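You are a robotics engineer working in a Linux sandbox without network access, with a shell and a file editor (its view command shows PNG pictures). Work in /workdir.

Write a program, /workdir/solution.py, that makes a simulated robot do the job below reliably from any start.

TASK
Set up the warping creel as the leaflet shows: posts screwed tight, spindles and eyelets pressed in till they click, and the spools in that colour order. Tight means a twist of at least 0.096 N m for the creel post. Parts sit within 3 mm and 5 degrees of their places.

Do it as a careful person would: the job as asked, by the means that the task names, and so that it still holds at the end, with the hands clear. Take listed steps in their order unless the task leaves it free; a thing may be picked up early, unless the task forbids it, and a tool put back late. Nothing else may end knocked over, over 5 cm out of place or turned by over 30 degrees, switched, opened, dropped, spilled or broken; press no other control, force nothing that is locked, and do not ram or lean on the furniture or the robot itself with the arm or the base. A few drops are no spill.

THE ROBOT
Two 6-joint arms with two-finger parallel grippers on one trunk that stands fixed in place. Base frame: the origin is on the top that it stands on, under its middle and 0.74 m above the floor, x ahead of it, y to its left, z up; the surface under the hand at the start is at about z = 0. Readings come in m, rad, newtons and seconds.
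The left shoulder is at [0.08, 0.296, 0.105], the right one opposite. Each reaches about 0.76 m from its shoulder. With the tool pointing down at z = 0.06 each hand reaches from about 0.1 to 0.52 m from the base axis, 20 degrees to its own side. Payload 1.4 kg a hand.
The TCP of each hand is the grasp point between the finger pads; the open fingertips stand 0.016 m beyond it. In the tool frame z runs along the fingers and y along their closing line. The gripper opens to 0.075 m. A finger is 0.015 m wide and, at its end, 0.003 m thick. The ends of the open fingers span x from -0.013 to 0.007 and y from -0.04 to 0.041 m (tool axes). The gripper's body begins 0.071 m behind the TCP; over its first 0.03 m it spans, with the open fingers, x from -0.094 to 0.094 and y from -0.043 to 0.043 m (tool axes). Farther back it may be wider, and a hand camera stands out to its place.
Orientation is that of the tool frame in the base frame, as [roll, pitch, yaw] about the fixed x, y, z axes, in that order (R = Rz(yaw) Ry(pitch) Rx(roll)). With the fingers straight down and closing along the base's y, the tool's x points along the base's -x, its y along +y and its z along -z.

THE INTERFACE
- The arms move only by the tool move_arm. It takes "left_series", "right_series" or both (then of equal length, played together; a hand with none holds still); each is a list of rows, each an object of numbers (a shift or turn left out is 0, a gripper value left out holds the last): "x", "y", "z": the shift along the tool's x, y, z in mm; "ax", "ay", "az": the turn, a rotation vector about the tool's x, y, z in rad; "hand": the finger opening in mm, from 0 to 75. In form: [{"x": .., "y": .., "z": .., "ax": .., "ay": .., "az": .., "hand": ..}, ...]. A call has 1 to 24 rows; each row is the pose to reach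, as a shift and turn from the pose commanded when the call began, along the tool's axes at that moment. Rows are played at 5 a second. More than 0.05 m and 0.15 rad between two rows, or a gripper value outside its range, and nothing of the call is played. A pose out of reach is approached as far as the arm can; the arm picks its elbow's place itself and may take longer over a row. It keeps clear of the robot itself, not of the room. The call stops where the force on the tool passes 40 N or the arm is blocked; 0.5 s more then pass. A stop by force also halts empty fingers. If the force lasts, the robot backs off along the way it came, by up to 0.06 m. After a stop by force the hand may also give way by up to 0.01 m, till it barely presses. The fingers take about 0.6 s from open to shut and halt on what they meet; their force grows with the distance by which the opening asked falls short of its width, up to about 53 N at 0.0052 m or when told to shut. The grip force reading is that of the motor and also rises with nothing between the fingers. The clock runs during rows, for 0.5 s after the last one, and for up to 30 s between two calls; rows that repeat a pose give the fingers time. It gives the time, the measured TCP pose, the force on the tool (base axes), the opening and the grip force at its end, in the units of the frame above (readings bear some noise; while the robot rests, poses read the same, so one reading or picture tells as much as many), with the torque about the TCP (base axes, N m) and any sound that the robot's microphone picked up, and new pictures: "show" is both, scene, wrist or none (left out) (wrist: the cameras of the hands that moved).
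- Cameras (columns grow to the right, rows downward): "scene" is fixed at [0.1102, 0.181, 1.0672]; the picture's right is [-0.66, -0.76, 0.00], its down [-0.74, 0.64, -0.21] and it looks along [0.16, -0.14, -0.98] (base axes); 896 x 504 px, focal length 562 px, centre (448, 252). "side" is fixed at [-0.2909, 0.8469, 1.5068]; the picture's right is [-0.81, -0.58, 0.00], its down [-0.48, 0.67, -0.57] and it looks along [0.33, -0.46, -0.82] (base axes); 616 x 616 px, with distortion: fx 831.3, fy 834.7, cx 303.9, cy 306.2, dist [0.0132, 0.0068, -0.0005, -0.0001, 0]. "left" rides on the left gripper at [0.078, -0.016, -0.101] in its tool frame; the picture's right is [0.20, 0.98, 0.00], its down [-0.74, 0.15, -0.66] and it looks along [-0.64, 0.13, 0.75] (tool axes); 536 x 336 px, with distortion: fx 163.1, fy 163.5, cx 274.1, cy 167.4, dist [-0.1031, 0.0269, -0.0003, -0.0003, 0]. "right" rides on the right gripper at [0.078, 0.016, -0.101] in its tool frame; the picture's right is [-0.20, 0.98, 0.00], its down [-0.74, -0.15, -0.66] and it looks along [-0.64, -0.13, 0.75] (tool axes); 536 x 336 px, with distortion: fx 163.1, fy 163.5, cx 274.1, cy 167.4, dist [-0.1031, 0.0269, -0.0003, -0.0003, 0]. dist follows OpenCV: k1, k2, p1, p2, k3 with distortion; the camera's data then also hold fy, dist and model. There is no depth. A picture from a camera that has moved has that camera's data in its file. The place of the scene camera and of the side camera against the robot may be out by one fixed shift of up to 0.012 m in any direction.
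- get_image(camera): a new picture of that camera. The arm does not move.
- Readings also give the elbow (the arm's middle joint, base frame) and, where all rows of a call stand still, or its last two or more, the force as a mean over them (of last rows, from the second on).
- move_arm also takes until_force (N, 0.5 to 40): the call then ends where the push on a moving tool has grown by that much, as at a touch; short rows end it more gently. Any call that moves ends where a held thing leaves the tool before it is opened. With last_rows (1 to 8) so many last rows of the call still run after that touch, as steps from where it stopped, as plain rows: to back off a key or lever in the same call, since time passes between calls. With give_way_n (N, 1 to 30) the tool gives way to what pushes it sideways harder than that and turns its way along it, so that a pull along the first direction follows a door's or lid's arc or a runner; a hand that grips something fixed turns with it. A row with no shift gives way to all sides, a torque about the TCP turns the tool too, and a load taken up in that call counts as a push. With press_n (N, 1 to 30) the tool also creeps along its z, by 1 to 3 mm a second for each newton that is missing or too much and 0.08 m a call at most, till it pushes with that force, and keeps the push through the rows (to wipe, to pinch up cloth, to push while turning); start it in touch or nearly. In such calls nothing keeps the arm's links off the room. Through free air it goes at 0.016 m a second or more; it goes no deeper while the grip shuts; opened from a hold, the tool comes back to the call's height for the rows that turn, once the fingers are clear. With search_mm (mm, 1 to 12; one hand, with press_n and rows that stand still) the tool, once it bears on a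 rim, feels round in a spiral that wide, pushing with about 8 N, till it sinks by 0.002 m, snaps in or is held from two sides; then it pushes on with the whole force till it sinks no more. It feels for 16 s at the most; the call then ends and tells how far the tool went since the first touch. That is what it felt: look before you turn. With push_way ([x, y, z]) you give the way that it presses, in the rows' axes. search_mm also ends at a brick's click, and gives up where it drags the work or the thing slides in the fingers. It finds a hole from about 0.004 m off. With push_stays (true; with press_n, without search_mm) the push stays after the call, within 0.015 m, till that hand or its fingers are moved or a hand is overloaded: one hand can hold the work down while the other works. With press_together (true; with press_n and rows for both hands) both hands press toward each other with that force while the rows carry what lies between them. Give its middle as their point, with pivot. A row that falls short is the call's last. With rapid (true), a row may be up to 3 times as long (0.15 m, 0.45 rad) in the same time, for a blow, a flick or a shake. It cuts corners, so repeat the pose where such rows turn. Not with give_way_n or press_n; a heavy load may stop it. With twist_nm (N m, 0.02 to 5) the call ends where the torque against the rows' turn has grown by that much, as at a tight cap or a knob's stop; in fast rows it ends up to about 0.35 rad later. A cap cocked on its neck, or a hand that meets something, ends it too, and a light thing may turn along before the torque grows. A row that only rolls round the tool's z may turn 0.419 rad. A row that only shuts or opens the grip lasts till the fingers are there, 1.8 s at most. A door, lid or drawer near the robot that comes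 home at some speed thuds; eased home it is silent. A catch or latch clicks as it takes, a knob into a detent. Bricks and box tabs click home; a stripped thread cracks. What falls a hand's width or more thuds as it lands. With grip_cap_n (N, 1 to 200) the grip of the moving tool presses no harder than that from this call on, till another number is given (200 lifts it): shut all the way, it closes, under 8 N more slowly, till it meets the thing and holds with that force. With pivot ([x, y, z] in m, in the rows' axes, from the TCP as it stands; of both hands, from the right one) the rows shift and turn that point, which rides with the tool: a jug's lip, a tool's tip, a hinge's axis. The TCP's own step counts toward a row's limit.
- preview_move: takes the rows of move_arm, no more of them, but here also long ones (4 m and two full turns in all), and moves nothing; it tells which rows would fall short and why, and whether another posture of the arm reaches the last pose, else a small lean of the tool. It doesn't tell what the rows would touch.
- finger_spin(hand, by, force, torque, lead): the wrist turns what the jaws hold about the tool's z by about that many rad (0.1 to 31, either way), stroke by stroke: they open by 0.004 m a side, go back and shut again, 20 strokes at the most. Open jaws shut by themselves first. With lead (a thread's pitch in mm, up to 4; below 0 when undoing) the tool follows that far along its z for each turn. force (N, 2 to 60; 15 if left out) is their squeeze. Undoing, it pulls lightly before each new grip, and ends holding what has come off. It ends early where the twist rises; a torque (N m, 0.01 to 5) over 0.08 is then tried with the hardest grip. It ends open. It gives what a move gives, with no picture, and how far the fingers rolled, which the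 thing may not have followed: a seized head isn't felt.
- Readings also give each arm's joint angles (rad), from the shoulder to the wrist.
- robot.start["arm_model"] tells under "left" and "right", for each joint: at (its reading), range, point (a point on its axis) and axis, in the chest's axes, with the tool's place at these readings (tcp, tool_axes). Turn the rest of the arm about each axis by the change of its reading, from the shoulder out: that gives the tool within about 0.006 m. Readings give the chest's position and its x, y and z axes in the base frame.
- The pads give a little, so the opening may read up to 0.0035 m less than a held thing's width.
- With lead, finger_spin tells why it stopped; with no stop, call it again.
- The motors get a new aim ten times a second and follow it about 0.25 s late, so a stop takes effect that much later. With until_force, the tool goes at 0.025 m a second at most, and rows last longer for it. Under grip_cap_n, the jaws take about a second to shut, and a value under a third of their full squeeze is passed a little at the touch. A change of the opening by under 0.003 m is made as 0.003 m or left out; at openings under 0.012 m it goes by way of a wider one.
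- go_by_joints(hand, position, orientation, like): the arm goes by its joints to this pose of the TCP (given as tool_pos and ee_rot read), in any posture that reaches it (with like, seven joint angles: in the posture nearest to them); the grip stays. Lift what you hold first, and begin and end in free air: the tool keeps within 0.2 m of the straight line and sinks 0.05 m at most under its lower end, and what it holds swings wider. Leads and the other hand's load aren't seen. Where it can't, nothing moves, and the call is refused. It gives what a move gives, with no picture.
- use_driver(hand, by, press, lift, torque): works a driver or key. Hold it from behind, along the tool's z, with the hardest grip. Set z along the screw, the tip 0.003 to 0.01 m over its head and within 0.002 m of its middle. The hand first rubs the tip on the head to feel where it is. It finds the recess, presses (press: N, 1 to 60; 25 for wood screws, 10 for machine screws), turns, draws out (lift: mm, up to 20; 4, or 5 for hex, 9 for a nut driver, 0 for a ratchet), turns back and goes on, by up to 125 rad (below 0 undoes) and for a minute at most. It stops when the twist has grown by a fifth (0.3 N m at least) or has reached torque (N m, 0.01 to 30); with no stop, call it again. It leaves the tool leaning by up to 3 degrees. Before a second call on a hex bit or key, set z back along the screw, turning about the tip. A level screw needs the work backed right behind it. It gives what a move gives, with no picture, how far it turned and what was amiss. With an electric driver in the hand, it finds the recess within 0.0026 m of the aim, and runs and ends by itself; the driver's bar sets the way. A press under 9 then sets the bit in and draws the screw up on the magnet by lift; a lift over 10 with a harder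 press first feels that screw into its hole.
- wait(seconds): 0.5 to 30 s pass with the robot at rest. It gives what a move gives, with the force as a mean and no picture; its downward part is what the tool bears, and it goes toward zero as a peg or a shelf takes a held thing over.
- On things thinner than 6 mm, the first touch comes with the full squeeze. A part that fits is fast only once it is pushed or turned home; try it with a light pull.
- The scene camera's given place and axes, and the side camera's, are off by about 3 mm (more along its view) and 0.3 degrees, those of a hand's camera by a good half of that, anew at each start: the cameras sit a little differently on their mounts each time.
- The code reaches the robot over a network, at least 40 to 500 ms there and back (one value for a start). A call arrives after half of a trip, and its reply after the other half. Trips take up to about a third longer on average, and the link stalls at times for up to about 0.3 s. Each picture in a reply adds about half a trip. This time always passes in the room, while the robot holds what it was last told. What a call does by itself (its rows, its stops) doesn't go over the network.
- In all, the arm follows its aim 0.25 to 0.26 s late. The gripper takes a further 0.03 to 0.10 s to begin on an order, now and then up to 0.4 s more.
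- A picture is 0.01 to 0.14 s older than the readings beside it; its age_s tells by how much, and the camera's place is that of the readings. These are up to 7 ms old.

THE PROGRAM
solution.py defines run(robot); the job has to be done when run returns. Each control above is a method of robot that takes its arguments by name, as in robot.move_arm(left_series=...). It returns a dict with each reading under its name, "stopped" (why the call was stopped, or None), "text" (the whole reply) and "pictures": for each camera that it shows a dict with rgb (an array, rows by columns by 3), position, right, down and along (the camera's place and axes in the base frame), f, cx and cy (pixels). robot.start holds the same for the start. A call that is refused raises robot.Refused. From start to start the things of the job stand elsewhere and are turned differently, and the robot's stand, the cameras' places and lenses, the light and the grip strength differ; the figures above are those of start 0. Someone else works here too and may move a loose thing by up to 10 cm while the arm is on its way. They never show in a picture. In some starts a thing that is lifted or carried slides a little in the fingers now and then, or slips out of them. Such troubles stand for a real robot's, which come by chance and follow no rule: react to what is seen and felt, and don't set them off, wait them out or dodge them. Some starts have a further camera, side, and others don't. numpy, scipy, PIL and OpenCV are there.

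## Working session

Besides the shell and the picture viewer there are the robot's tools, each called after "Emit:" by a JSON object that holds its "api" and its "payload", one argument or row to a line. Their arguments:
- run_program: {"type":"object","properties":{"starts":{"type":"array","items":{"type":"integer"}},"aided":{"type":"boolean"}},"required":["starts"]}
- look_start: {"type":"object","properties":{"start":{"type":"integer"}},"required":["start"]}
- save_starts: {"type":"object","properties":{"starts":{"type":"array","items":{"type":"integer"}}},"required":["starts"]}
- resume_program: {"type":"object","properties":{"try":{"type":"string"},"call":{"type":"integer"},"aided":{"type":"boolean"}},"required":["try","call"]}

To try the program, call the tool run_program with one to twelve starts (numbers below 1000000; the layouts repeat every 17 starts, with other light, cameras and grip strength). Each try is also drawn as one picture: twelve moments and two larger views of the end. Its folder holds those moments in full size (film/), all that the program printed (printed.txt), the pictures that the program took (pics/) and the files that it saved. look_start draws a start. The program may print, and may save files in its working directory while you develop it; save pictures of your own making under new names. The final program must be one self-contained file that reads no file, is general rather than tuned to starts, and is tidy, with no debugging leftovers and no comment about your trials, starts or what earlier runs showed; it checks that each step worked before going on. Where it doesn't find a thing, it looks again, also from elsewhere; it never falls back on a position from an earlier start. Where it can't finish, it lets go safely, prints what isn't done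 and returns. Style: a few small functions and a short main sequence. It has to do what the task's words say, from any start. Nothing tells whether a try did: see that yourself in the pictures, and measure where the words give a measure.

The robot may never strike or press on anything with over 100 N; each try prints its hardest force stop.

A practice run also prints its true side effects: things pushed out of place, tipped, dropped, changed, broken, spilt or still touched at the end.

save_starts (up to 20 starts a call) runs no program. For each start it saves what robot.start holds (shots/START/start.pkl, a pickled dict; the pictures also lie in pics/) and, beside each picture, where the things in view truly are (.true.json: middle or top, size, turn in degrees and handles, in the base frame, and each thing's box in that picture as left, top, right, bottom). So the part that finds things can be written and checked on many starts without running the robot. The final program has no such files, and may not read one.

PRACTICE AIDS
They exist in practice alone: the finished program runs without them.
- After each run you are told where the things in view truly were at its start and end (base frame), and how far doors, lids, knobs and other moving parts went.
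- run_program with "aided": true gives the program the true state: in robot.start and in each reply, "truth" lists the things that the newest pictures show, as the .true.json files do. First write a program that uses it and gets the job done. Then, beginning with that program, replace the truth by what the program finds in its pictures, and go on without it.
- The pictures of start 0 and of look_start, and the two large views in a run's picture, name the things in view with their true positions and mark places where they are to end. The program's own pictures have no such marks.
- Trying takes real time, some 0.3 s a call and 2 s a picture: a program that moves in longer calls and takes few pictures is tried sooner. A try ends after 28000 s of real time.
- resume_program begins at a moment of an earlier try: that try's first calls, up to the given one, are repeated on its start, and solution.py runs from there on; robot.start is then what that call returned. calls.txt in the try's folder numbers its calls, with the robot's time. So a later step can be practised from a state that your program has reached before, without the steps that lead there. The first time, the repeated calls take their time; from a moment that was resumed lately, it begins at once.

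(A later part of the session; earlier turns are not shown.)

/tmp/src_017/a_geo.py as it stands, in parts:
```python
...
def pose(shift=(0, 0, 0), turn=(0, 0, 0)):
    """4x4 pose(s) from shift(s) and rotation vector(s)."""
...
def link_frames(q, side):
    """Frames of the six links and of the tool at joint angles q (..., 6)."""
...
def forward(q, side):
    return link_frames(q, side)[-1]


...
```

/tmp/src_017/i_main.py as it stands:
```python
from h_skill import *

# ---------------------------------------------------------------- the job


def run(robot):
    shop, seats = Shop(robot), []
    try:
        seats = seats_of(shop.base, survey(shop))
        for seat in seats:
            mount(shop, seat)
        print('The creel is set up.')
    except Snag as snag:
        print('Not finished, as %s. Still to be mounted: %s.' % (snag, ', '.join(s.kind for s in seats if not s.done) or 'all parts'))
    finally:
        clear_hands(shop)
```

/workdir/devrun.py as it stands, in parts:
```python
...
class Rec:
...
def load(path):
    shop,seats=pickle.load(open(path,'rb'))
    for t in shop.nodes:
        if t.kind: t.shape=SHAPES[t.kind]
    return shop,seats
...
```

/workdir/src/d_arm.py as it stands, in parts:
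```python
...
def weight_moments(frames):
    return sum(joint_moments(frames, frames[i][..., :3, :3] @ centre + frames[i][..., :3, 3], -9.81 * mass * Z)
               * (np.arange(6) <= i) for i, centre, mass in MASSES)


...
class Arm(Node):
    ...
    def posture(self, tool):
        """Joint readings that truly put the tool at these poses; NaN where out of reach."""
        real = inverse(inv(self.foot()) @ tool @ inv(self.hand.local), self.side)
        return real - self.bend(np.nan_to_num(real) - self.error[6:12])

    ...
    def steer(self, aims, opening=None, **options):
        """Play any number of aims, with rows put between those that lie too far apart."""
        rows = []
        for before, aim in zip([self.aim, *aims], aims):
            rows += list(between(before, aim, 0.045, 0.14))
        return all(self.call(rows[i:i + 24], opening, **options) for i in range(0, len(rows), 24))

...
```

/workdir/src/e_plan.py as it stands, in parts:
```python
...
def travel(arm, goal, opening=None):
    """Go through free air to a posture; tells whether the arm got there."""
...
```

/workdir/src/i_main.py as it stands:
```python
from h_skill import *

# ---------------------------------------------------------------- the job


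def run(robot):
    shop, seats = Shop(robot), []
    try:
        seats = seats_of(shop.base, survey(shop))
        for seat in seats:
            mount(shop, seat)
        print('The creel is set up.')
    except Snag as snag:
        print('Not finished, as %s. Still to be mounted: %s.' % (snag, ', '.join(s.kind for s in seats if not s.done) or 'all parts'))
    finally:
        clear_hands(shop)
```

```bash
cd /workdir; cat > lg.sh <<'E'
#!/bin/bash
# lg.sh RUN_START [lo hi] : log lines
awk -v lo=${2:-0} -v hi=${3:-99999} '{n=$1+0} n>=lo && n<=hi' runs/${1%_*}_start${1#*_}/log.txt | sed -E 's/ +/ /g; s/\[ /[/g; s/ \]/]/g; s/\. /.0 /g; s/\.\]/.0]/g; s/-0\.0/0/g' | cut -c1-${W:-170}
E
chmod +x lg.sh; for s in 34 39 45; do echo == $s; ./lg.sh 019_$s | grep -E 'SNAG|!!|CHECK|lost|unfit' | grep -v "snap" | head -24; done
```

```text
== 34
 18 51 CHECKPOINT s cpu 30
 22 80 lost spindle -7.537953902724629
 110 306 CHECKPOINT 0 cpu 38
 165 390 unfitted look right
 175 402 unfitted look right
 185 415 unfitted look right
 195 427 unfitted look right
 205 440 unfitted look right
 215 453 unfitted look right
 225 466 unfitted look right
 235 478 unfitted look right
 248 495 unfitted look right
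 248 495 SNAG the post did not stay in its seat
 250 500 lost post -8
 257 510 lost spindle -4.997226590969193
 269 537 SNAG the post is held awry
 290 589 SNAG the post is held awry
 370 702 unfitted look right
 380 720 unfitted look right
 390 735 unfitted look right
 395 741 unfitted look right
 405 755 unfitted look right
 415 767 unfitted look right
 423 781 SNAG the post does not go in
== 39
 18 40 CHECKPOINT s cpu 33
 115 306 CHECKPOINT 0 cpu 41
 201 526 CHECKPOINT 1 cpu 48
 241 605 CHECKPOINT 2 cpu 54
 299 714 CHECKPOINT 3 cpu 65
 376 833 CHECKPOINT 4 cpu 75
 417 918 CHECKPOINT 5 cpu 84
 439 974 !! ['left hand out of reach, approached as far as the arm can: row 14 (row 14: the arm would meet the other arm; short by 0.005 m and 0.0 rad)']
 439 974 SNAG the blue met something
 445 997 unfitted look left
 447 1002 !! ['stopped in row 1 (left hand): the force on the tool passed its limit at 44 N (the readings are from after the stop); the commanded pose is now the measured
 448 1002 unfitted look left
 451 1006 unfitted look left
 453 1008 unfitted look left
 455 1010 unfitted look left
 457 1012 unfitted look left
 459 1014 unfitted look left
 461 1016 unfitted look left
 463 1017 unfitted look left
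 465 1020 unfitted look left
 467 1022 unfitted look left
 469 1024 unfitted look left
 471 1026 unfitted look left
 473 1028 unfitted look left
== 45
 19 42 CHECKPOINT s cpu 30
 114 327 CHECKPOINT 0 cpu 38
 146 388 unfitted look right
 233 607 CHECKPOINT 1 cpu 46
 241 626 !! ["left hand out of reach, approached as far as the arm can: row 6 (row 6: the arm would meet the robot's body; short by 0.003 m and 0.0 rad)"]
 241 626 SNAG the hand stopped short of the spindle
 293 715 CHECKPOINT 2 cpu 55
 304 743 unfitted look left
 308 760 unfitted look left
 309 760 unfitted look right
 318 776 unfitted look left
 319 776 unfitted look right
 323 782 unfitted look left
 324 782 unfitted look right
 333 796 unfitted look left
 334 796 unfitted look right
 342 810 unfitted look left
 343 810 unfitted look right
 347 818 unfitted look left
 348 818 unfitted look right
 354 828 unfitted look left
 355 828 unfitted look right
 364 843 unfitted look left
 365 843 unfitted look right
```

View /workdir/runs/019_start40/film.png

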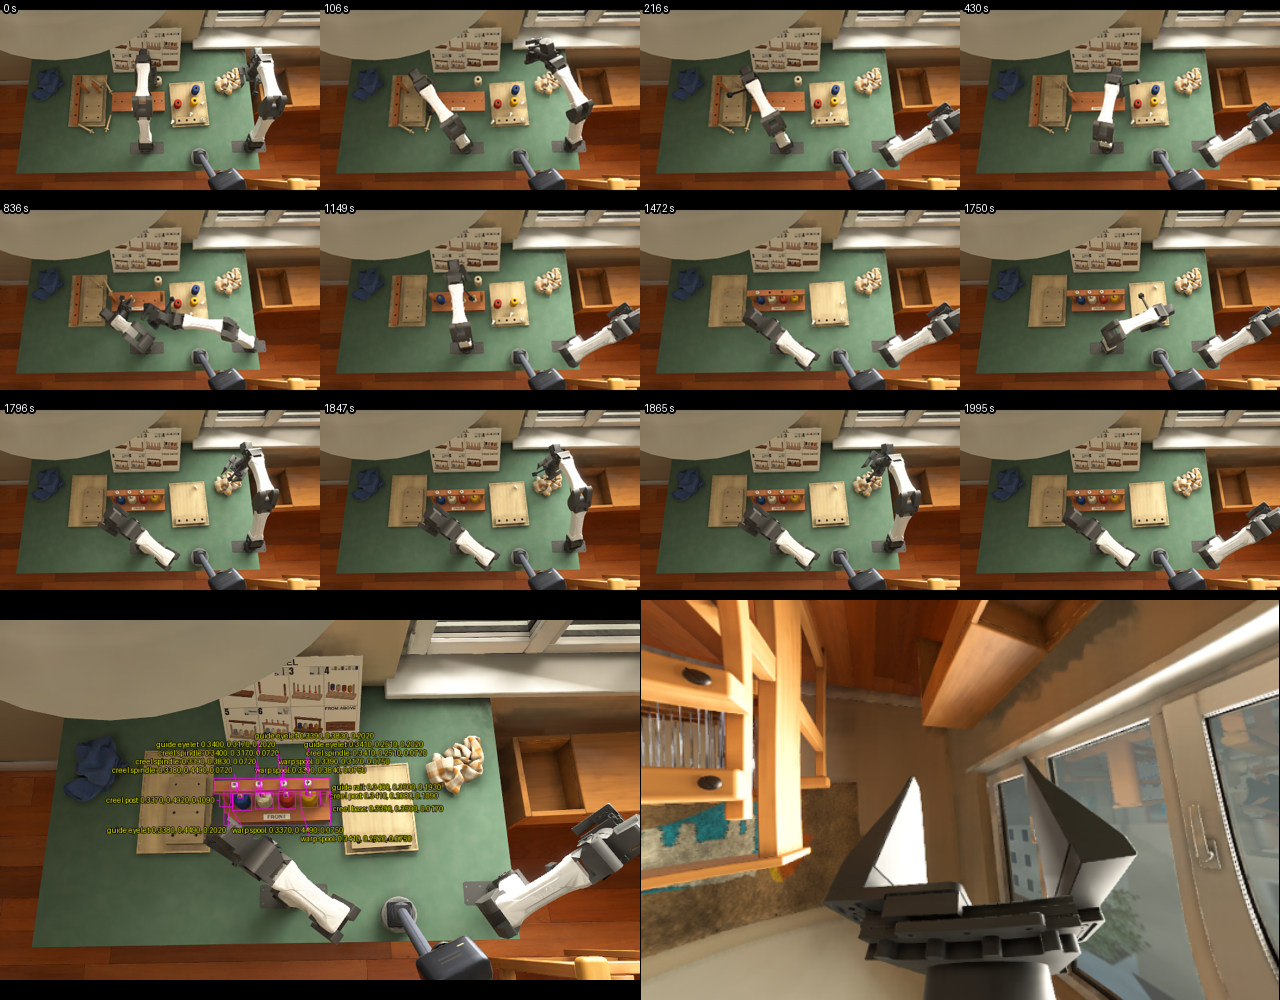

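```bash
cd /workdir; W=110 ./lg.sh 019_40 440 1100 | grep -v -E "locate|push" | sed -E 's/^ ?[0-9]+ [0-9]+ (near|sink)/\1/' | awk '{ if ($1=="near"||$1=="sink") printf " | %s", $0; else printf "\n%s", $0}' | cut -c1-330 | head -90
```

```text
 450 1016 spindle [482.5 438.1 11.5] left merit 15.0 [-8.4 0.0 36.4 0.0 120.0 0.0] 
 454 1026 gripped 11.2 [-0.3 0.6 -2.2 -0.1 0.1 0.1]
 462 1042 hover 0 0 [0.8 2.2 24.0] in hand [28.2 0.0 28.4 0.4 -120.6 0.4] | near [-1.6 0.1 19.0] | near [-0.2 -0.2 18.5] | sink 5 [-0.9 -0.2 10.4] [-0.6 1.2 1.2] | sink 11 [-1.0 -0.4 3.9] [0.3 1.0 2.4]
 468 1051 down [[-1.2 -0.6 0.9]] [-1.8 1.8 5.9]
 472 1055 seated [0.1 0 0.6 0.2 -0.1 0] 2
 480 1072 press left lean 10 [0.0 5.7 5.6 -0.6 0.5 -0.5]
 483 1075 !! ['heard: snap']
 486 1078 CHECKPOINT 5 cpu 95
 491 1089 blue [415.4 -0.1 44.3] left merit 16.9 [-1.3 0.0 56.6 0 -165.0 0] 
 496 1104 gripped 45.4 [1.8 0.7 0.1 -0.1 0.1 0]
 504 1120 hover 0 0 [-0.5 -3.9 95.6] in hand [-16.9 -0.5 53.5 -0.1 164.9 0.4] | near [0.2 -2.6 89.2] | near [-0.9 0.4 87.7] | sink 5 [0.1 0.6 80.3] [6.0 2.0 3.8] | sink 11 [-0.4 0.4 72.1] [3.9 1.0 1.3]
 510 1132 down [[-0.3 0.0 1.2]] [-0.9 0.3 3.5]
 514 1136 seated [-0.1 0.1 0.4 -0.3 -0.1 0.0] 2
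 514 1136 CHECKPOINT 6 cpu 98
 521 1154 white [477.9 227.3 36.5] left merit 16.9 [-4.5 0.0 55.0 0.0 165.0 0.0] 
 525 1162 gripped 44.2 [0.4 -0.3 -0.8 0.1 0 0.1]
 532 1176 hover 0 0 [0.4 -1.4 93.2] in hand [9.8 -0.1 54.7 0.0 -165.2 0.1] | near [-1.3 0 85.1] | near [-0.4 -0.5 85.2] | sink 5 [0.6 -0.8 79.2] [3.0 0.8 1.4] | sink 11 [-0.6 -0.3 72.4] [4.5 0.0 2.5]
 538 1187 down [[0.4 1.5 0.5]] [0.9 -1.5 1.2]
 542 1191 seated [0.2 0 0.4 0.1 0.1 0] 2
 542 1191 CHECKPOINT 7 cpu 101
 549 1208 red [327.7 111.2 44.7] left merit 16.9 [-4.9 0.0 54.6 0.0 160.0 0.0] 
 553 1216 gripped 45.4 [-0.6 1.0 0.6 0.3 -0.1 0.1]
 560 1230 hover 0 0 [-3.6 0.4 96.1] in hand [13.8 0.1 51.4 0 -161.6 0.0] | near [-4.2 2.2 94.0] | near [1.5 -1.4 86.2] | near [-0.5 0.5 85.5] | sink 5 [0.3 -0.1 80.0] [3.9 0.6 2.3] | sink 11 [1.2 -0.9 73.4] [3.6 1.4 1.7]
 568 1244 down [[-0.7 -0.6 6.0]] [0.9 1.1 8.0]
 572 1248 seated [-0.2 -0.1 1.0 0.1 -0.2 0] 2
 572 1248 CHECKPOINT 8 cpu 105
 579 1266 yellow [338.4 12.8 44.4] left merit 16.1 [-5.9 0.0 53.2 0.0 145.0 0.0] 
 583 1276 gripped 45.1 [0.8 -2.6 -0.6 0.2 0.1 0.4]
 590 1290 hover 0 0 [1.5 0.5 93.3] in hand [24.4 0.2 48.7 0.0 -147.2 0.1] | near [0.0 1.5 86.3] | near [-1.9 -1.4 87.8] | near [0 -1.8 86.7] | sink 5 [-0.2 0.7 81.2] [3.6 1.9 1.3] | sink 11 [0.2 0.5 74.6] [3.7 -0.3 1.7]
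 599 1306 down [[0.4 0.7 0.5]] [0.7 0.7 0.7]
 603 1310 seated [0.3 0.0 0.6 0.1 0.3 0] 2
 603 1310 CHECKPOINT 9 cpu 109
 610 1332 rail [370.2 725.9 18.0] left merit 12.3 [82.6 0.0 15.2 0.0 140.0 0.0] 
 615 1344 gripped 29.4 [-0.7 -0.1 -0.5 0.2 -0.2 0.1]
 623 1360 hover 0 0 [-1.7 -0.5 14.1] in hand [73.2 -0.4 -40.4 -0.3 -139.8 0.9] | near [1.0 -1.0 9.4] | near [0.2 -1.1 11.5] | sink 5 [-1.4 1.3 5.8] [3.8 -0.8 2.0] | sink 8 [-1.2 1.2 0.9] [3.2 -1.5 1.8]
 631 1371 hover 1 0 [-0.1 0.8 16.3] in hand [73.3 -0.3 -40.4 -0.4 -139.8 1.0] | near [0.7 0.7 12.4] | sink 5 [-0.1 0.0 4.1] [3.9 1.6 1.2] | sink 8 [0 0.0 0.7] [3.6 0.8 2.0]
 635 1376 down [[-0.5 -0.1 -0.5]
 639 1380 seated [-0.1 0.1 -2.5 0.5 0.1 0] 2
 639 1380 CHECKPOINT 10 cpu 115
 651 1408 eyelet [267.5 30.2 17.4] left merit 13.1 [-9.4 0.0 7.1 0.0 100.0 0.0] 
 655 1418 gripped 17.9 [-0.3 1.8 1.5 -0.2 -0.1 -0.1]
 663 1435 hover 0 0 [-0.4 1.6 25.7] in hand [5.2 0 8.5 0 -99.5 0] | near [-1.7 1.1 16.2] | near [0.8 0.1 15.5] | sink 5 [0.0 0 10.5] [2.1 0.4 2.5] | sink 10 [0.5 0.3 3.8] [-0.8 -0.7 1.6]
 669 1445 down [[0.9 0.3 3.1]] [-1.3 0.2 -0.2]
 673 1448 seated [0.0 0.0 3.8 0 0.0 0] 08097863745770778
 681 1464 press left lean 30 [0.0 6.3 6.4 11.4 -8.9 2.4]
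 683 1466 !! ['heard: snap']
 686 1469 CHECKPOINT 11 cpu 127
 691 1479 eyelet [236.4 -33.2 38.7] right merit 2.2 [-6.5 0.0 -2.9 0.0 50.0 0.0] rest
 695 1489 gripped 17.6 [1.6 -0.3 -2.1 -0.5 1.0 0.8]
 708 1512 eyelet [186.1 -106.8 9.1] left merit 13.6 [-9.2 0.0 4.3 0.0 95.0 0.0] 
 714 1530 gripped 17.9 [0.7 -0.8 1.8 -0.1 0.1 0.1]
 723 1553 hover 0 0 [1.5 1.6 24.1] in hand [3.1 0.0 8.6 0 -94.7 0] | near [0.4 1.7 16.6] | near [-0.2 -0.8 16.5] | sink 5 [-0.7 -0.4 9.5] [-0.7 0.1 1.6] | sink 10 [-1.1 -0.1 4.1] [-0.2 -1.0 2.9]
 729 1562 down [[-1.1 0.2 3.7]] [1.2 -1.3 1.5]
 733 1566 seated [0.0 0 3.3 0.0 0.0 0.0] 0.30196406212872995
 741 1582 press left lean 29 [0.0 5.8 6.0 8.4 -10.8 3.1]
 744 1585 !! ['heard: snap']
 747 1588 CHECKPOINT 12 cpu 139
 752 1598 SNAG the eyelet cannot be grasped
 757 1614 eyelet [343.7 -43.2 19.0] right merit 13.7 [-9.0 0.0 3.5 0.0 90.0 0.0] 
 762 1629 gripped 17.9 [-1.6 0.8 0.4 -0.2 -0.2 0.2]
 768 1638 hover 0 0 [-0.8 -1.8 33.7] in hand [4.4 -0.1 8.2 0 -90.0 -0.1] | near [-0.6 -1.3 14.0] | near [-0.7 2.6 14.7] | near [-1.6 2.8 14.2] | sink 5 [-0.8 1.8 13.0] [1.7 9.7 1.9]
 778 1651 hover 0 1 [-0.2 -2.0 26.2] in hand [4.3 -0.1 8.1 0 -89.8 0] | near [0.4 -0.9 11.4] | sink 5 [0.3 -0.7 7.2] [0.5 10.3 2.4] | sink 10 [0.2 -0.3 6.9] [0.6 7.5 2.3]
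 782 1657 down [[0.3 -0.5 6.2]] [-2.5 -8.8 -1.6]
 786 1660 seated [0.0 0.1 4.0 0.0 0.0 0.0] 2
 794 1679 press left lean 24 [0.0 5.5 5.9 6.3 -12.3 3.8]
 797 1682 !! ['heard: snap']
 800 1685 CHECKPOINT 13 cpu 150
 804 1694 SNAG the eyelet cannot be grasped
 808 1703 SNAG the eyelet cannot be grasped
 812 1711 SNAG the eyelet cannot be grasped
 816 1719 eyelet [219.9 138.8 21.8] left merit 5.2 [-11.2 0.0 6.5 0.0 95.0 0.0] 
 820 1731 gripped 17.1 [0 -1.0 -5.5 0.5 0 -0.6]
 823 1737 !! ['heard: thud', 'stopped in row 12 (left hand): the held thing left the tool; the commanded pose 
 823 1737 SNAG there is no way to the seat of the eyelet
 825 1740 lost eyelet -8
 843 1774 unfitted look right
 846 1777 unfitted look right
 853 1785 unfitted look right
 858 1790 unfitted look right
 868 1804 unfitted look right
 876 1814 unfitted look right
 878 1816 unfitted look right
 880 1819 unfitted look right
 882 1821 unfitted look right
 884 1824 unfitted look right
 886 1827 unfitted look right
 888 1829 unfitted look right
 890 1832 unfitted look right
 892 1834 unfitted look right
```

```bash
cd /workdir; cat > lc.sh <<'E'
#!/bin/bash
# compact log
W=${W:-120} ./lg.sh "$@" | grep -v -E "${X:-locate|push}" | sed -E 's/^ ?[0-9]+ [0-9]+ (near|sink|push)/\1/; s/^ ?([0-9]+) [0-9]+ unfitted look (.).*/U\1\2/; s/^ ?([0-9]+) [0-9]+ /\1 /' | awk '{ if ($1=="near"||$1=="sink"||$1=="push"||$1 ~ /^U[0-9]/) printf " | %s", $0; else printf "\n%s", $0}' | cut -c1-${C:-330}; echo
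E
chmod +x lc.sh; X="push" ./lc.sh 019_40 820 1100 | cut -c1-200 | head -50; python3 - <<'E'
import json
T=json.load(open('shots/4/pics/000_scene.true.json')) if 0 else None
import glob
f=glob.glob('/workdir/shots/4/**/*scene*.true.json',recursive=True)[0]
T=json.load(open(f)); T=T['things'] if isinstance(T,dict) and 'things' in T else T
seen=set()
for t in T:
    if t['name'] not in seen: seen.add(t['name']); print(t['name'],t.get('size'),t.get('centre'))
E
```

```text
820 gripped 17.1 [0 -1.0 -5.5 0.5 0 -0.6]
823 !! ['heard: thud', 'stopped in row 12 (left hand): the held thing left the tool; the commanded pose is now the
823 SNAG there is no way to the seat of the eyelet
825 lost eyelet -8
826 locate eyelet [124.4 -356.8 39.4] [0.9 0.4 -0.3] 3 0.43
827 locate eyelet [104.7 268.6 50.3] [-0.5 -0.6 0.6] 3 0.42
832 locate eyelet [561.5 -277.4 11.2] [0.9 0.3 0.4] 9 0.35
837 locate eyelet [503.7 -155.8 13.6] [-0.8 0.0 0.6] 18 0.34 | U843r
843 locate eyelet [441.6 -10.6 21.1] [-0.3 0.9 -0.3] 10 0.55
844 locate eyelet [103.8 -318.5 37.0] [0.0 0.0 1.0] 4 0.58 | U846r
849 locate eyelet [561.9 -255.3 12.0] [-0.8 0.4 0.5] 6 0.50 | U853r
854 locate eyelet [504.9 -154.3 14.6] [-0.6 0.0 0.8] 17 0.45 | U858r
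858 locate eyelet [505.5 -154.6 12.0] [0 0 -1.0] 8 0.38
859 locate eyelet [115.2 -366.7 49.6] [0.0 -1.0 -0.3] 4 0.48
864 locate eyelet [505.9 -154.9 0.0] [0.0 0.0 1.0] 15 0.44 | U868r
868 locate eyelet [503.2 -153.0 9.5] [0.9 -0.4 0.1] 9 0.37
869 locate eyelet [112.8 -310.0 37.0] [0.0 0.0 1.0] 4 0.55
874 locate eyelet [505.8 -155.6 0.0] [0.0 0.0 1.0] 13 0.40 | U876r | U878r | U880r | U882r | U884r | U886r | U888r | U890r | U892r | U894r
894 SNAG no eyelet can be made out | U896r | U898r | U902r
902 locate eyelet [507.1 -155.1 0.0] [0.0 0.0 1.0] 6 0.44
903 locate eyelet [424.9 -152.2 12.0] [0 0.9 0.5] 5 0.48 | U905r
908 locate eyelet [516.9 -189.4 12.0] [0.0 0 -1.0] 9 0.36 | U912r
913 locate eyelet [505.4 -153.4 14.5] [-0.7 0.1 0.7] 17 0.42 | U917r
917 locate eyelet [502.5 -151.9 10.7] [-1.0 0.0 -0.1] 8 0.34
918 locate eyelet [108.3 -315.8 37.0] [0.0 0.0 1.0] 4 0.62
923 locate eyelet [446.4 -5.5 17.2] [0.7 0.7 0.2] 15 0.43
927 locate eyelet [446.3 -6.4 17.4] [0.8 0.6 0.2] 18 0.39
927 eyelet [444.6 -6.6 16.5] left merit 13.7 [-11.4 0.0 5.5 0.0 100.0 0.0] 
933 gripped 17.9 [0.8 1.9 5.1 -0.6 0.0 -0.2] | U938l
939 hover 0 0 [-2.0 0.3 17.7] in hand [1.9 0 6.7 0 -100.4 0] | near [-3.8 -0.7 16.5] | near [2.5 -0.1 18.0] | near [0.5 1.1 17.6] | sink 5 [0.9 1.1 11.3] [0.3 -3.3 2.0]
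948 hover 0 1 [-1.2 3.2 24.5] in hand [2.2 0.0 6.9 0 -99.9 0] | near [1.0 0.1 15.2] | sink 5 [0.1 1.3 11.9] [0.7 -1.6 3.0]
953 hover 0 2 [-0.4 0.3 24.9] in hand [2.1 0.1 6.4 0 -99.3 0] | near [1.4 -0.6 16.7] | near [-0.4 1.1 16.2] | sink 5 [0.5 0.0 12.2] [1.0 -2.4 2.2]
960 hover 0 3 [-1.3 2.3 23.6] in hand [2.2 0.1 6.8 -0.1 -99.2 0] | near [1.2 1.6 16.2] | near [0.1 0.9 18.2] | sink 5 [0.7 0.4 11.7] [-0.2 -0.6 2.2]
967 hover 0 4 [-0.5 0.4 22.2] in hand [2.6 0.1 6.7 -0.1 -98.8 0] | near [-1.0 0.4 15.3] | sink 5 [-0.9 0.4 10.8] [0.8 -2.2 0.9] | sink 10 [-0.5 0.5 9.1] [0.9 -3.0 3.5]
973 hover 0 5 [-2.2 -0.5 25.3] in hand [2.4 0.1 6.2 -0.1 -98.5 0] | near [0.8 -0.3 16.1] | sink 5 [0.9 -0.2 13.0] [-0.8 -0.2 2.3]
978 hover 0 6 [-0.9 0.7 23.6] in hand [2.4 0.1 5.7 -0.1 -98.6 0] | near [0.5 2.3 17.7] | sink 5 [0.6 2.1 12.8] [0.3 -1.4 2.7]
983 hover 0 7 [0.3 1.2 23.8] in hand [2.1 0.2 6.0 -0.1 -98.3 0] | near [-0.7 0.1 14.2] | near [-1.6 -1.7 14.8] | sink 5 [-1.8 -0.7 10.3] [0.6 -3.3 3.3] | sink 10 [-0.6 -0.7 5.8] [-0.6 1.3 2.5]
989 down [[-0.7 -0.2 5.7]] [-0.1 -3.0 1.1]
993 seated [0 0 4.8 0.0 0.0 0.0] 1.3828128885019955
1000 press left lean 22 [0.0 5.7 5.5 3.6 -11.4 3.5]
1003 !! ['heard: snap']
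1006 CHECKPOINT 14 cpu 212
1006 ALL DONE
1007 end cpu 212

warp spool [0.046, 0.046, 0.072] [0.365, -0.194, 0.044]
guide rail [0.312, 0.03, 0.02] [0.307, 0.526, 0.018]
creel spindle [0.028, 0.028, 0.11] [0.267, 0.581, 0.017]
creel post [0.02, 0.02, 0.172] [0.352, 0.39, 0.104]
guide eyelet [0.019, 0.019, 0.026] [0.347, -0.224, 0.017]
towel None [0.411, -0.412, 0.02]
```

```bash
cd /workdir; ./lc.sh 019_34 19 270 | cut -c1-260
```

```text
22 lost spindle -7.537953902724629
23 post [411.0 292.1 103.0] left merit 16.9 [-4.5 0.0 125.0 0.0 165.0 0.0] 
27 gripped 18.8 [-0.2 0.7 5.5 -0.4 0.9 -0.5]
34 hover 0 0 [-2.4 0.1 19.8] in hand [25.5 -0.3 116.2 -0.1 -166.3 -0.3] | near [-2.2 -0.5 9.1] | near [0.5 1.4 7.0] | near [-0.8 2.0 8.7] | sink 5 [-1.8 0.9 2.8] [3.4 -0.5 2.8] | sink 8 [-1.9 0.8 2.9] [4.4 -0.4 5.2]
43 down [[-1.0 0.3 2.7]] [4.2 -0.7 4.0]
47 seated [0.2 0.2 1.1 0 0.3 0] 2
61 stroke 0.67 torque 0.04 [0.2 0.2 1.6 0 0.1 0]
69 stroke 1.34 torque 0.03 [0.2 0.2 1.8 0 0.1 0]
77 stroke 2.00 torque 0.03 [0.2 0.2 1.5 0 0.1 0]
85 stroke 2.67 torque 0.02 [0.1 0.2 1.1 0 0.1 0]
93 stroke 3.34 torque 0.04 [0.2 0.2 0.4 0 0.1 0]
101 stroke 4.01 torque 0.11 [0.2 0.2 -0.2 0 0.1 0]
109 stroke 4.68 torque 0.20 [0.2 0.2 -0.4 0 0.1 0]
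110 CHECKPOINT 0 cpu 38
114 post [410.9 362.4 102.9] left merit 16.8 [-5.3 0.0 124.2 0.0 155.0 0.0] 
118 gripped 18.8 [1.5 0.4 3.7 0.5 0.5 -0.2]
125 hover 0 0 [-3.1 2.5 17.4] in hand [44.8 0.6 111.4 0.1 -155.4 0.4] | near [-2.8 -2.4 8.8] | near [6.1 4.6 8.5] | near [3.1 4.1 8.4] | sink 5 [-4.6 -3.2 8.7] [4.2 -3.9 6.8]
135 hover 0 1 [-5.1 -0.7 13.2] in hand [46.8 0.6 110.6 0.1 -154.7 0.3] | near [-4.1 -5.7 8.5] | near [-4.8 -3.7 7.6] | near [6.0 2.9 7.6] | sink 5 [-0.9 1.6 8.0] [4.8 -3.6 7.0]
145 hover 0 2 [-3.2 4.9 16.8] in hand [49.4 0.5 108.7 0.1 -153.3 0.3] | near [-4.3 -2.0 8.5] | near [4.5 4.7 8.3] | near [2.2 0.7 10.5] | sink 5 [-4.1 -1.6 10.3] [3.7 -3.7 7.3]
155 hover 0 3 [-5.3 1.8 17.8] in hand [52.1 0.5 106.5 0.1 -151.7 0.3] | near [-4.7 -4.4 10.5] | near [5.3 4.7 10.4] | near [1.5 1.3 10.5] | sink 5 [-3.7 -2.3 10.4] [2.8 -3.1 6.3] | U165r
165 hover 0 4 [-4.6 -0.5 17.5] in hand [52.9 0.5 106.0 0.1 -151.3 0.3] | near [2.5 -1.0 10.7] | near [-3.1 2.2 10.6] | near [1.2 -0.6 10.4] | sink 5 [-6.7 -4.3 10.1] [6.0 -6.6 8.7] | U175r
175 hover 0 5 [-8.2 0.3 16.3] in hand [54.5 0.6 104.9 0.1 -150.7 0.3] | near [-10.2 -4.5 10.2] | near [5.9 1.4 10.1] | near [2.2 1.7 10.0] | sink 5 [-2.5 -2.5 9.5] [3.9 -3.7 7.1] | U185r
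185 hover 0 6 [-4.0 1.6 16.3] in hand [58.2 0.6 102.9 0.1 -149.1 0.4] | near [-4.8 -3.4 9.8] | near [0.7 3.4 9.7] | near [2.4 1.0 9.9] | sink 5 [-3.2 -0.3 9.6] [3.6 -4.0 7.0] | U195r
195 hover 0 7 [-4.4 1.8 16.9] in hand [59.0 0.6 102.1 0.1 -149.0 0.4] | near [-2.6 1.8 9.9] | near [3.9 1.0 9.7] | near [-1.5 -5.8 9.6] | sink 5 [-5.1 -4.3 9.4] [3.4 -3.7 6.3] | U205r
205 hover 0 8 [-6.0 -1.4 17.6] in hand [60.3 0.7 101.2 0.1 -148.6 0.4] | near [-8.1 -2.6 9.5] | near [5.4 5.3 9.3] | near [7.2 1.3 9.3] | sink 5 [-0.6 -5.1 9.2] [4.2 -5.4 6.9] | U215r
215 hover 0 9 [-4.2 1.6 17.3] in hand [64.4 0.8 98.8 0.2 -146.7 0.5] | near [-0.1 -1.3 8.8] | near [0.3 -1.4 8.1] | near [-8.9 -2.7 8.1] | sink 5 [-3.8 2.7 7.4] [0.5 -0.8 3.3] | U225r
225 hover 0 10 [-5.1 7.3 16.0] in hand [66.6 0.9 97.5 0.2 -145.7 0.5] | near [-5.0 3.7 7.7] | near [3.7 -2.6 7.5] | near [6.6 -0.4 7.5] | sink 5 [-1.5 -5.9 7.5] [3.8 -4.0 6.3] | U235r
235 hover 0 11 [-2.8 -0.9 16.3] in hand [69.1 1.0 95.8 0.2 -144.5 0.6] | near [-5.7 -4.7 7.1] | near [4.1 4.4 6.7] | near [1.6 4.1 6.5] | sink 5 [-1.7 1.9 6.0] [4.4 -3.6 6.2] | sink 8 [0.1 -1.8 5.5] [4.1 -4.3 5.4]
244 down [[0 -2.3 5.0]] [3.8 -2.2 4.5] | U248r
248 seated [-0.1 0 1.3 0.0 -0.2 0] -4.412824512037386
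248 SNAG the post did not stay in its seat
250 lost post -8
257 lost spindle -4.997226590969193
262 post [371.0 -157.5 32.5] right merit 5.2 [-10.2 0.0 131.1 0.0 85.0 0.0] 
267 gripped 18.0 [0.9 9.2 -5.4 -2.0 -0.3 -0.8]
269 SNAG the post is held awry
```

```bash
cd /workdir; export OMP_NUM_THREADS=1; cat > mv.py <<'E'
import sys,pickle,glob; sys.path[:0]=['/workdir/src']
from d_arm import *
np.set_printoptions(precision=2,suppress=True,linewidth=170)
def moves(run):
    out=[]
    with open('runs/%s_start%s/moves.pkl'%tuple(run.split('_')),'rb') as f:
        while True:
            try: out.append(pickle.load(f))
            except EOFError: return out
if __name__=='__main__':
  for run in sys.argv[1:]:
    M=moves(run)
    for side in SHOULDER:
        R=[m for m in M if m['side']==side and m['ok'] and 'travel' in m['who'] and len(m['aims'])>5 and len(m['aims'])<24 and m['held']!='rail']
        if len(R)<15: continue
        print(run,side,len(R),'final lag',(R[-1]['lag']/DEG).T.round(2).tolist())
        Q=np.array([m['q'] for m in R]); S=np.array([m['aims'][-1]-m['q'] for m in R])/DEG; W=np.array([m['way'] for m in R]); G=weight_moments(link_frames(Q,side))
        mv=np.array([m['aims'][-1]-m['aims'][-6] for m in R])/DEG
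        for j in range(6):
            k=(np.abs(mv[:,j])>1.5)&(np.abs(W[:,j])>.99); o=' j%d n%d'%(j+1,k.sum())
            for name,F in (('w,g',[W[:,j],G[:,j]]),('+1',[W[:,j],G[:,j],1+0*G[:,j]]),('+w|g|',[W[:,j],G[:,j],W[:,j]*np.abs(G[:,j])]),('+v',[W[:,j],G[:,j],W[:,j]*np.abs(G[:,j]),1+0*G[:,j],mv[:,j]/10])):
                A=np.array(F).T[k]; c=np.linalg.lstsq(A,S[k,j],rcond=1e-4)[0]; o+=' | %s %.2f'%(c if name in('w,g','+v') else '',(S[k,j]-A@c).std())
            print(o)
E
python3 mv.py 019_34 019_40 019_45
```

```text
019_34 left 40 final lag [[0.37, 0.44, 0.61, 0.66, 0.3, 0.4], [0.0, 0.01, -0.02, 0.38, -1.64, 0.8]]
 j1 n32 | [0.43 0.  ] 0.32 |  0.32 |  0.32 | [ 0.2  -0.    0.    0.07  0.28] 0.29
 j2 n38 | [0.44 0.  ] 0.46 |  0.45 |  0.42 | [ 0.21 -0.04  0.08  0.1  -0.03] 0.41
 j3 n32 | [ 0.66 -0.02] 0.55 |  0.54 |  0.55 | [-0.15  0.32  0.14 -1.66  0.22] 0.54
 j4 n24 | [0.61 0.34] 0.75 |  0.68 |  0.74 | [ 0.56 -0.8  -0.22  0.87  0.42] 0.66
 j5 n29 | [ 0.31 -1.65] 0.54 |  0.54 |  0.51 | [-0.27 -0.07  4.13 -0.08  0.55] 0.47
 j6 n34 | [ 0.53 -2.51] 0.32 |  0.32 |  0.32 | [ 0.26 -7.99  4.53  0.11  0.18] 0.30
019_34 right 34 final lag [[0.41, 0.43, 0.42, 0.27, -0.07, 0.41], [0.0, 0.02, -0.0, -0.03, -1.33, 0.03]]
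 j1 n32 | [0.48 0.  ] 0.45 |  0.45 |  0.45 | [ 0.02 -0.    0.   -0.17  0.36] 0.42
 j2 n30 | [0.33 0.04] 0.30 |  0.29 |  0.29 | [ 0.53 -0.08  0.08  0.17 -0.15] 0.28
 j3 n30 | [ 0.41 -0.01] 0.50 |  0.50 |  0.48 | [-0.96  0.02  0.3  -0.16 -0.  ] 0.48
 j4 n18 | [0.14 0.07] 0.76 |  0.74 |  0.72 | [-0.24 -0.84  0.91  0.5   0.01] 0.68
 j5 n24 | [-0.19 -2.75] 0.44 |  0.43 |  0.28 | [-0.58  0.12  7.34 -0.13 -0.34] 0.27
 j6 n31 | [0.41 0.29] 0.31 |  0.31 |  0.31 | [ 0.38 -0.06 -2.24 -0.23  0.03] 0.31
019_40 left 78 final lag [[0.29, 0.5, 0.39, 0.33, 0.35, 0.32], [0.0, 0.02, -0.02, 0.02, -0.92, -0.12]]
 j1 n55 | [0.36 0.  ] 0.28 |  0.28 |  0.28 | [0.28 0.   0.   0.   0.12] 0.27
 j2 n66 | [0.46 0.02] 0.38 |  0.38 |  0.34 | [-0.1  -0.04  0.08  0.19  0.3 ] 0.31
 j3 n63 | [ 0.37 -0.01] 0.51 |  0.49 |  0.50 | [ 2.6   0.61 -0.5  -3.1   0.36] 0.45
 j4 n55 | [ 0.3  -0.09] 0.57 |  0.57 |  0.57 | [ 0.25  0.11 -0.01 -0.11  0.09] 0.57
 j5 n52 | [ 0.39 -0.63] 0.16 |  0.16 |  0.16 | [ 0.41 -0.07  0.67 -0.03 -0.03] 0.15
 j6 n66 | [ 0.35 -1.08] 0.40 |  0.40 |  0.39 | [ 0.13 -0.72 11.83  0.05  0.08] 0.38
019_40 right 56 final lag [[0.25, 0.65, 0.59, 0.46, 0.35, 0.45], [0.0, -0.02, -0.06, 0.31, -2.96, -0.63]]
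 j1 n44 | [0.37 0.  ] 0.46 |  0.46 |  0.46 | [ 0.29  0.    0.   -0.12  0.11] 0.46
 j2 n42 | [ 0.6  -0.01] 0.59 |  0.52 |  0.50 | [ 0.28 -0.05  0.07  0.21 -0.05] 0.50
 j3 n39 | [ 0.6  -0.09] 0.86 |  0.86 |  0.82 | [-1.86 -0.25  0.53  0.9  -0.2 ] 0.81
 j4 n40 | [0.31 0.55] 0.55 |  0.46 |  0.55 | [ 0.2  -0.32 -0.12  0.64  0.43] 0.45
 j5 n40 | [ 0.31 -3.21] 0.46 |  0.41 |  0.46 | [ 0.39 -0.54 -1.56 -0.47  0.31] 0.39
 j6 n51 | [ 0.48 -1.39] 0.36 |  0.36 |  0.36 | [ 0.39 -6.23 -4.72 -0.16  0.1 ] 0.35
019_45 left 61 final lag [[0.22, 0.44, 0.53, 0.62, 0.42, 0.38], [0.0, -0.01, -0.11, 0.87, -0.1, 0.1]]
 j1 n49 | [0.19 0.  ] 0.27 |  0.27 |  0.27 | [ 0.31  0.    0.    0.06 -0.15] 0.25
 j2 n51 | [ 0.38 -0.  ] 0.29 |  0.29 |  0.24 | [-0.06 -0.04  0.1  -0.06  0.15] 0.23
 j3 n50 | [ 0.59 -0.12] 0.34 |  0.31 |  0.32 | [-0.02  0.08  0.14 -0.95 -0.03] 0.31
 j4 n43 | [0.5 0.7] 0.57 |  0.41 |  0.58 | [ 0.3  -0.47  0.47  0.88 -0.1 ] 0.39
 j5 n43 | [ 0.45 -0.05] 0.30 |  0.30 |  0.29 | [0.31 0.31 1.11 0.05 0.05] 0.29
 j6 n51 | [ 0.33 -0.17] 0.29 |  0.29 |  0.29 | [ 0.34  2.74  1.   -0.1  -0.02] 0.29
```

```bash
cd /workdir; export OMP_NUM_THREADS=1; cat > e4.py <<'E'
from mv import *
np.set_printoptions(precision=1)
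run,lo,hi=sys.argv[1],int(sys.argv[2]),int(sys.argv[3])
for m in moves(run):
    if lo<=m['n']<=hi and (len(sys.argv)<5 or m['side']==sys.argv[4]):
        print(m['n'],m['side'][0],[w for w in m['who'] if w not in('steer','play','<genexpr>')][-1][:6],len(m['aims']),'moved',(m['q']-m['q0'])/DEG,'way',''.join('+' if w>.5 else '-' if w<-.5 else '0' for w in m['way']),'strain',(m['aims'][-1]-m['q'])/DEG)
E
python3 e4.py 019_34 111 147 left | sed -E 's/ +/ /g'
```

```text
111 l travel 13 moved [ 33.3 5.9 -15.3 -5.4 8.2 49.7] way +++-++ strain [-0.1 0.3 0.1 0.2 0.1 0.3]
113 l travel 9 moved [12.3 10.9 -4.2 -0.8 31. 41.1] way ++--++ strain [ 0.2 0.9 -1. 0. 0.8 0.6]
115 l travel 20 moved [-24.6 -10.9 2. -0.4 -20.5 61.1] way -++--+ strain [-0.5 0.4 0.1 0.1 -0.7 0.1]
117 l move 6 moved [-0.5 -0.9 9.6 -8.1 -0.4 -0.4] way --+--- strain [-0.3 -0.7 0.3 -0.3 -0.4 -0.4]
118 l grip 6 moved [ 0. 0. -0. 0.1 0. 0.1] way --+--- strain [-0.3 -0.7 0.4 -0.4 -0.4 -0.5]
119 l move 6 moved [-0.1 1. -6.4 5.8 -0.2 -0.1] way -+-+-- strain [-0.2 0.4 -1. 0.5 -0.2 -0.3]
121 l travel 18 moved [-66.7 31.9 -47.4 8.7 -10.3 -29.6] way -+-+-- strain [-0.2 1.4 -2.5 1. -0.4 -0.4]
126 l move 5 moved [ 0.5 -2.5 6.8 -5. 1.3 0.2] way +-+-++ strain [ 0.1 -0.3 1.1 -0.7 -0.3 0.3]
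127 l move 3 moved [ 0.3 0.6 -3. 2.2 -1. 0.1] way ++-+-+ strain [ 0.2 0.7 -1.1 0.6 -0.1 0.5]
128 l move 5 moved [ 0.3 -0.9 3.4 -2.5 -0.1 0.2] way --+-++ strain [-0.6 0.1 0.4 -0.2 0.9 0.2]
129 l move 4 moved [-0.9 0.8 -3.6 2.5 0.1 -0.8] way -+-++- strain [-0.3 0.8 -1.1 0.5 0.6 -0.3]
130 l move 5 moved [ 0.1 -0.8 3.5 -2.2 -0.6 0.3] way --+-++ strain [-0.6 0.1 0.4 -0.5 1.2 0.2]
131 l move 4 moved [-0.8 1.3 -4.2 2.5 0.5 -0.6] way -+-++- strain [-0.2 0.8 -1.1 0.6 0.5 -0.4]
132 l move 6 moved [-0. -1.9 5.5 -3.6 -0. -0. ] way --+-+- strain [-0.2 0.2 1.9 -1.6 0.6 -0.1]
133 l move 3 moved [ 0.1 2.1 -5. 3.3 0.2 0.2] way 0+-++0 strain [-0.1 0.7 -1.8 1. 0.3 0.1]
136 l move 4 moved [ 0. -2.5 5.9 -4.6 0.4 -0.3] way +-+-+- strain [ 0.3 0.4 -0.2 0.4 0.4 -0.4]
137 l move 4 moved [ 0.7 0.9 -3.7 3.2 0.1 0.6] way ++-+++ strain [ 0.2 0.5 -0.7 0.2 0.4 0.4]
138 l move 5 moved [-0.2 -0.8 3.8 -2.9 0.4 -0.4] way +-+--- strain [ 0.5 0. 0.4 -0.1 -1. -0.1]
139 l move 4 moved [ 0.8 0.6 -3.3 2.5 -0.3 0.9] way ++-+-+ strain [ 0.1 0.9 -1.2 0.8 -0.5 0.3]
140 l move 5 moved [ 0.1 -0.8 3.7 -2.8 -0.5 0.2] way --+--- strain [-0.4 0.3 -0.1 0.4 -0. -0.8]
141 l move 4 moved [-0.6 0.9 -3.9 3.1 0.3 -0.4] way -+-++- strain [-0.3 0.4 -0.4 0.2 0.2 -0.8]
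142 l move 6 moved [-0.1 -2.1 5.9 -3.9 -0.2 -0.1] way --+-0- strain [-0.4 0.3 1.5 -1.3 0.3 -0.7]
143 l move 3 moved [-0.1 1.3 -4.3 3. 0.2 -0.1] way -+-++- strain [-0.3 1.2 -2.1 1.1 0.4 -0.6]
146 l move 5 moved [ 0.3 -1.9 5.6 -4.6 1.2 -0.5] way +-+-+- strain [ 0.1 -0.5 1.3 -0.8 -0.3 -0.4]
147 l move 3 moved [ 0.4 0.5 -3.1 2.3 -0.7 0.2] way +--+-+ strain [ 0.1 0.2 -0.4 0.1 -0.3 0.6]
```

```bash
cd /workdir; export OMP_NUM_THREADS=1; cat > e5.py <<'E'
from mv import *
for run in sys.argv[1:]:
    M=moves(run)
    for side in SHOULDER:
        R=[]
        for m in M:
            if m['side']!=side or not m['ok'] or 'move' not in m['who'] or 'sinks' in m['who'] or m['held']=='rail' or 'run' in m['who'][-5:-3]: continue
            dz=forward(m['q'],side)[2,3]-forward(m['q0'],side)[2,3]
            if dz>0.003 or m['held'] is None and 'press' not in m['who']: R.append(m)
        if len(R)<25: continue
        print(run,side,len(R))
        Q=np.array([m['q'] for m in R]); S=np.array([m['aims'][-1]-m['q'] for m in R])/DEG; W=np.array([m['way'] for m in R]); G=weight_moments(link_frames(Q,side))
        mv=np.array([m['q']-m['q0'] for m in R])/DEG; H=np.array([m['held']=='post' for m in R])*1.
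        for j in range(6):
            k=(np.abs(mv[:,j])>.7)&(W[:,j]*np.sign(mv[:,j])>.99); o=' j%d n%d'%(j+1,k.sum())
            if k.sum()<8: continue
            for name,F in (('w',[W[:,j]]),('w,g',[W[:,j],G[:,j]]),('+w|g|',[W[:,j],G[:,j],W[:,j]*np.abs(G[:,j])]),('+v',[W[:,j],G[:,j],W[:,j]*np.abs(G[:,j]),1+0*G[:,j],mv[:,j]/10,H])):
                A=np.array(F).T[k]; c=np.linalg.lstsq(A,S[k,j],rcond=1e-4)[0]; o+=' | %s %.2f'%(c if name!='w' else '',(S[k,j]-A@c).std())
            print(o.replace('  ',' '))
E
python3 e5.py 019_34 019_39 019_40 019_45
```

```text
019_34 left 68
 j1 n13 | 0.23 | [0.23 0. ] 0.23 | [0.23 0.  0. ] 0.23 | [ 0.16 0.  -0.  0.22 0.27 -0.29] 0.18
 j2 n36 | 0.22 | [ 0.74 -0.01] 0.22 | [ 0.55 -0.01 0.03] 0.22 | [ 0.04 -0.05 0.11 0.3  0.21 -0.17] 0.21
 j3 n68 | 0.38 | [ 0.67 -0.05] 0.36 | [ 1.59 -0.06 -0.19] 0.36 | [ 1.06 -0.03 -0.15 -0.12 0.49 -0.22] 0.35
 j4 n65 | 0.30 | [0.37 0.11] 0.30 | [ 0.39 0.16 -0.08] 0.30 | [-0.36 -0.  0.27 0.15 0.87 0.23] 0.28
 j6 n15 | 0.54 | [ 0.37 122.12] 0.17 | [  0.42  9.54 -116.92] 0.17 | [ 0.3 110.32 -31.44  0.13  0.29 -0.26] 0.14
019_39 left 44
 j1 n8 | 0.14 | [0.33 0. ] 0.14 | [0.33 0.  0. ] 0.14 | [ 0.02 0.  0.  -0.06 0.39 0. ] 0.14
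 j2 n36 | 0.36 | [ 0.63 -0.02] 0.35 | [ 0.38 -0.02 0.05] 0.32 | [ 0.5 -0.03 0.04 0.12 -0.17 -0.05] 0.32
 j3 n44 | 0.55 | [0.67 0.01] 0.55 | [-1.01 0.01 0.35] 0.53 | [-1.49 0.27 0.46 -1.27 -0.17 0.28] 0.52
 j4 n41 | 0.51 | [0.54 0.09] 0.51 | [ 0.67 0.12 -0.3 ] 0.51 | [ 0.58 -0.07 -0.14 0.15 0.02 -0.45] 0.49
 j6 n11 | 0.39 | [ 0.41 30.39] 0.30 | [ 0.49 10.7 -25.91] 0.29 | [ 0.45  8.45 -27.3  0.04  0.06  0. ] 0.29
019_40 left 102
 j1 n17 | 0.23 | [0.31 0. ] 0.23 | [0.31 0.  0. ] 0.23 | [ 0.42 0.  0.  -0.04 -0.2  0. ] 0.23
 j2 n57 | 0.34 | [ 0.5 -0.02] 0.34 | [ 0.25 -0.02 0.05] 0.32 | [ 0.24 0.01 0.06 -0.19 -0.14 -0.18] 0.31
 j3 n98 | 0.38 | [ 0.46 -0.04] 0.36 | [ 0.32 -0.04 0.03] 0.36 | [ 0.44 -0.06 0.03 0.12 -0.19 0.01] 0.36
 j4 n99 | 0.83 | [0.55 0.03] 0.83 | [ 0.4 -0.05 0.34] 0.83 | [ 0.44 -0.03 0.37 -0.01 -0.05 -0.2 ] 0.83
 j5 n8 | 0.24 | [ 0.37 -1.16] 0.16 | [ 0.29 -1.26 0.59] 0.15 | [ 0.64 -2.34 -0.12 -0.18 -0.64 0. ] 0.13
 j6 n33 | 2.27 | [ -0.13 -253.01] 1.93 | [ -0.6 -48.75 263.84] 1.85 | [ -0.36 -1.49 301.9  -0.21 -0.55  0. ] 1.82
019_45 left 74
 j2 n55 | 0.35 | [ 0.6 -0.03] 0.34 | [ 0.51 -0.03 0.02] 0.33 | [ 0.31 -0.03 0.03 -0.07 0.72 0.19] 0.32
 j3 n68 | 0.44 | [ 0.79 -0.1 ] 0.37 | [-0.39 -0.09 0.25] 0.34 | [-0.87 0.13 0.39 -1.01 -0.44 0.46] 0.29
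 j4 n71 | 0.60 | [0.9 0.59] 0.56 | [ 1.04 0.97 -0.59] 0.55 | [ 1.05 -0.1  0.4  0.52 -0.85 -1.01] 0.39
 j5 n11 | 0.44 | [0.61 0.56] 0.44 | [ 0.94 1.27 -2.3 ] 0.42 | [ 1.49 3.94 -6.17 -0.63 2.29 0. ] 0.38
 j6 n12 | 0.34 | [0.08 1.66] 0.34 | [ 0.24 27.66 -36.64] 0.32 | [ 0.08 49.88 -51.59 -0.23  0.58  0. ] 0.26
```

```bash
cd /workdir; cat > solution.py <<'E'
import sys; sys.path[:0]=['/workdir']
import devrun
from devrun import *
def run(robot):
    shop,seats=load('/workdir/runs/019_start34/cks.pkl'); shop.robot.real=robot; Rec.now=shop.robot
    arm=shop.arms[0]; rng=np.random.default_rng(0); out=[]
    for ip,(p,lean,yaw) in enumerate((((.337,-.09,.17),25,-.8),((.337,.15,.11),10,-.4),((.3,.12,.24),60,-.3))):
        tool=pose(p,Z*yaw)@pose((0,0,0),-Y*lean*DEG)@DOWN
        q0=arm.posture(tool); print(q0,travel(arm,q0,0.03))
        for k in range(10):
          for amp,n in ((1.2,1),(2,1),(3,1),(2,2),(3,3),(1.2,4)):
            s=rng.choice([-1,1],6); q=q0+rng.normal(size=6)*.3*DEG
            start=q-s*amp*DEG; back=np.sign(start-arm.q)
            rows=[start+back*FRICTION]*3+[start+(q-start)*(i+1)/n+s*FRICTION for i in range(n)]
            arm.steer(list(forward(np.array(rows+rows[-1:]),arm.side)))
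            out.append((ip,amp,n,s,q,arm.q.copy()))
    pickle.dump(out,open('exp.pkl','wb'))
E
```

```text
(no output)
```

Emit:
{"api": "resume_program", "payload": {
  "try": "019_start34",
  "call": 18
}}

```text
start 34: the program ran to its end; ended at 403 s after 183 calls; force stops 0; side effects: none; picture: runs/020_start34/film.png
truly, at the start (base frame, m): warp spool middle [0.43, -0.31, 0.044], turned 59.0 degrees; warp spool middle [0.343, -0.199, 0.044], turned 158.0 degrees; warp spool middle [0.435, -0.202, 0.044], turned -52.0 degrees; warp spool middle [0.293, -0.294, 0.044], turned -45.0 degrees; guide rail middle [0.357, 0.426, 0.018], turned 0.0 degrees; creel spindle middle [0.152, 0.308, 0.011], turned 86.0 degrees; creel spindle middle [0.508, 0.374, 0.019], turned -67.0 degrees; creel spindle middle [0.198, 0.225, 0.011], turned -96.0 degrees; creel spindle middle [0.148, 0.362, 0.011], turned 86.0 degrees; creel post middle [0.402, 0.29, 0.104], turned -90.0 degrees; creel post middle [0.402, 0.36, 0.104], turned -90.0 degrees; guide eyelet middle [0.217, -0.13, 0.01], turned 179.0 degrees; guide eyelet middle [0.306, -0.354, 0.018], turned 89.0 degrees; guide eyelet middle [0.229, -0.366, 0.022], turned 147.0 degrees; guide eyelet middle [0.153, -0.209, 0.009], turned 77.0 degrees; spool board middle [0.337, -0.26, 0.013], turned -90.0 degrees
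truly, at the end (base frame, m): warp spool middle [0.43, -0.31, 0.044], turned 59.0 degrees; warp spool middle [0.343, -0.199, 0.044], turned 158.0 degrees; warp spool middle [0.435, -0.202, 0.044], turned -52.0 degrees; warp spool middle [0.293, -0.294, 0.044], turned -45.0 degrees; guide rail middle [0.357, 0.426, 0.018], turned 0.0 degrees; creel spindle middle [0.152, 0.308, 0.011], turned 86.0 degrees; creel spindle middle [0.508, 0.374, 0.019], turned -67.0 degrees; creel spindle middle [0.198, 0.225, 0.011], turned -96.0 degrees; creel spindle middle [0.148, 0.362, 0.011], turned 86.0 degrees; creel post middle [0.402, 0.29, 0.104], turned -90.0 degrees; creel post middle [0.402, 0.36, 0.104], turned -90.0 degrees; guide eyelet middle [0.217, -0.13, 0.01], turned 179.0 degrees; guide eyelet middle [0.306, -0.354, 0.018], turned 89.0 degrees; guide eyelet middle [0.229, -0.366, 0.022], turned 147.0 degrees; guide eyelet middle [0.153, -0.209, 0.009], turned 77.0 degrees; creel base middle [0.337, 0.05, 0.017], turned -90.0 degrees
[-1.   0.7 -0.8  1.3 -0.1 -0.2] True
[-0.5  0.2  0.1  1.1 -0.  -0.1] True
[-0.9 -0.5  0.5  0.7 -0.5 -0.3] True
```

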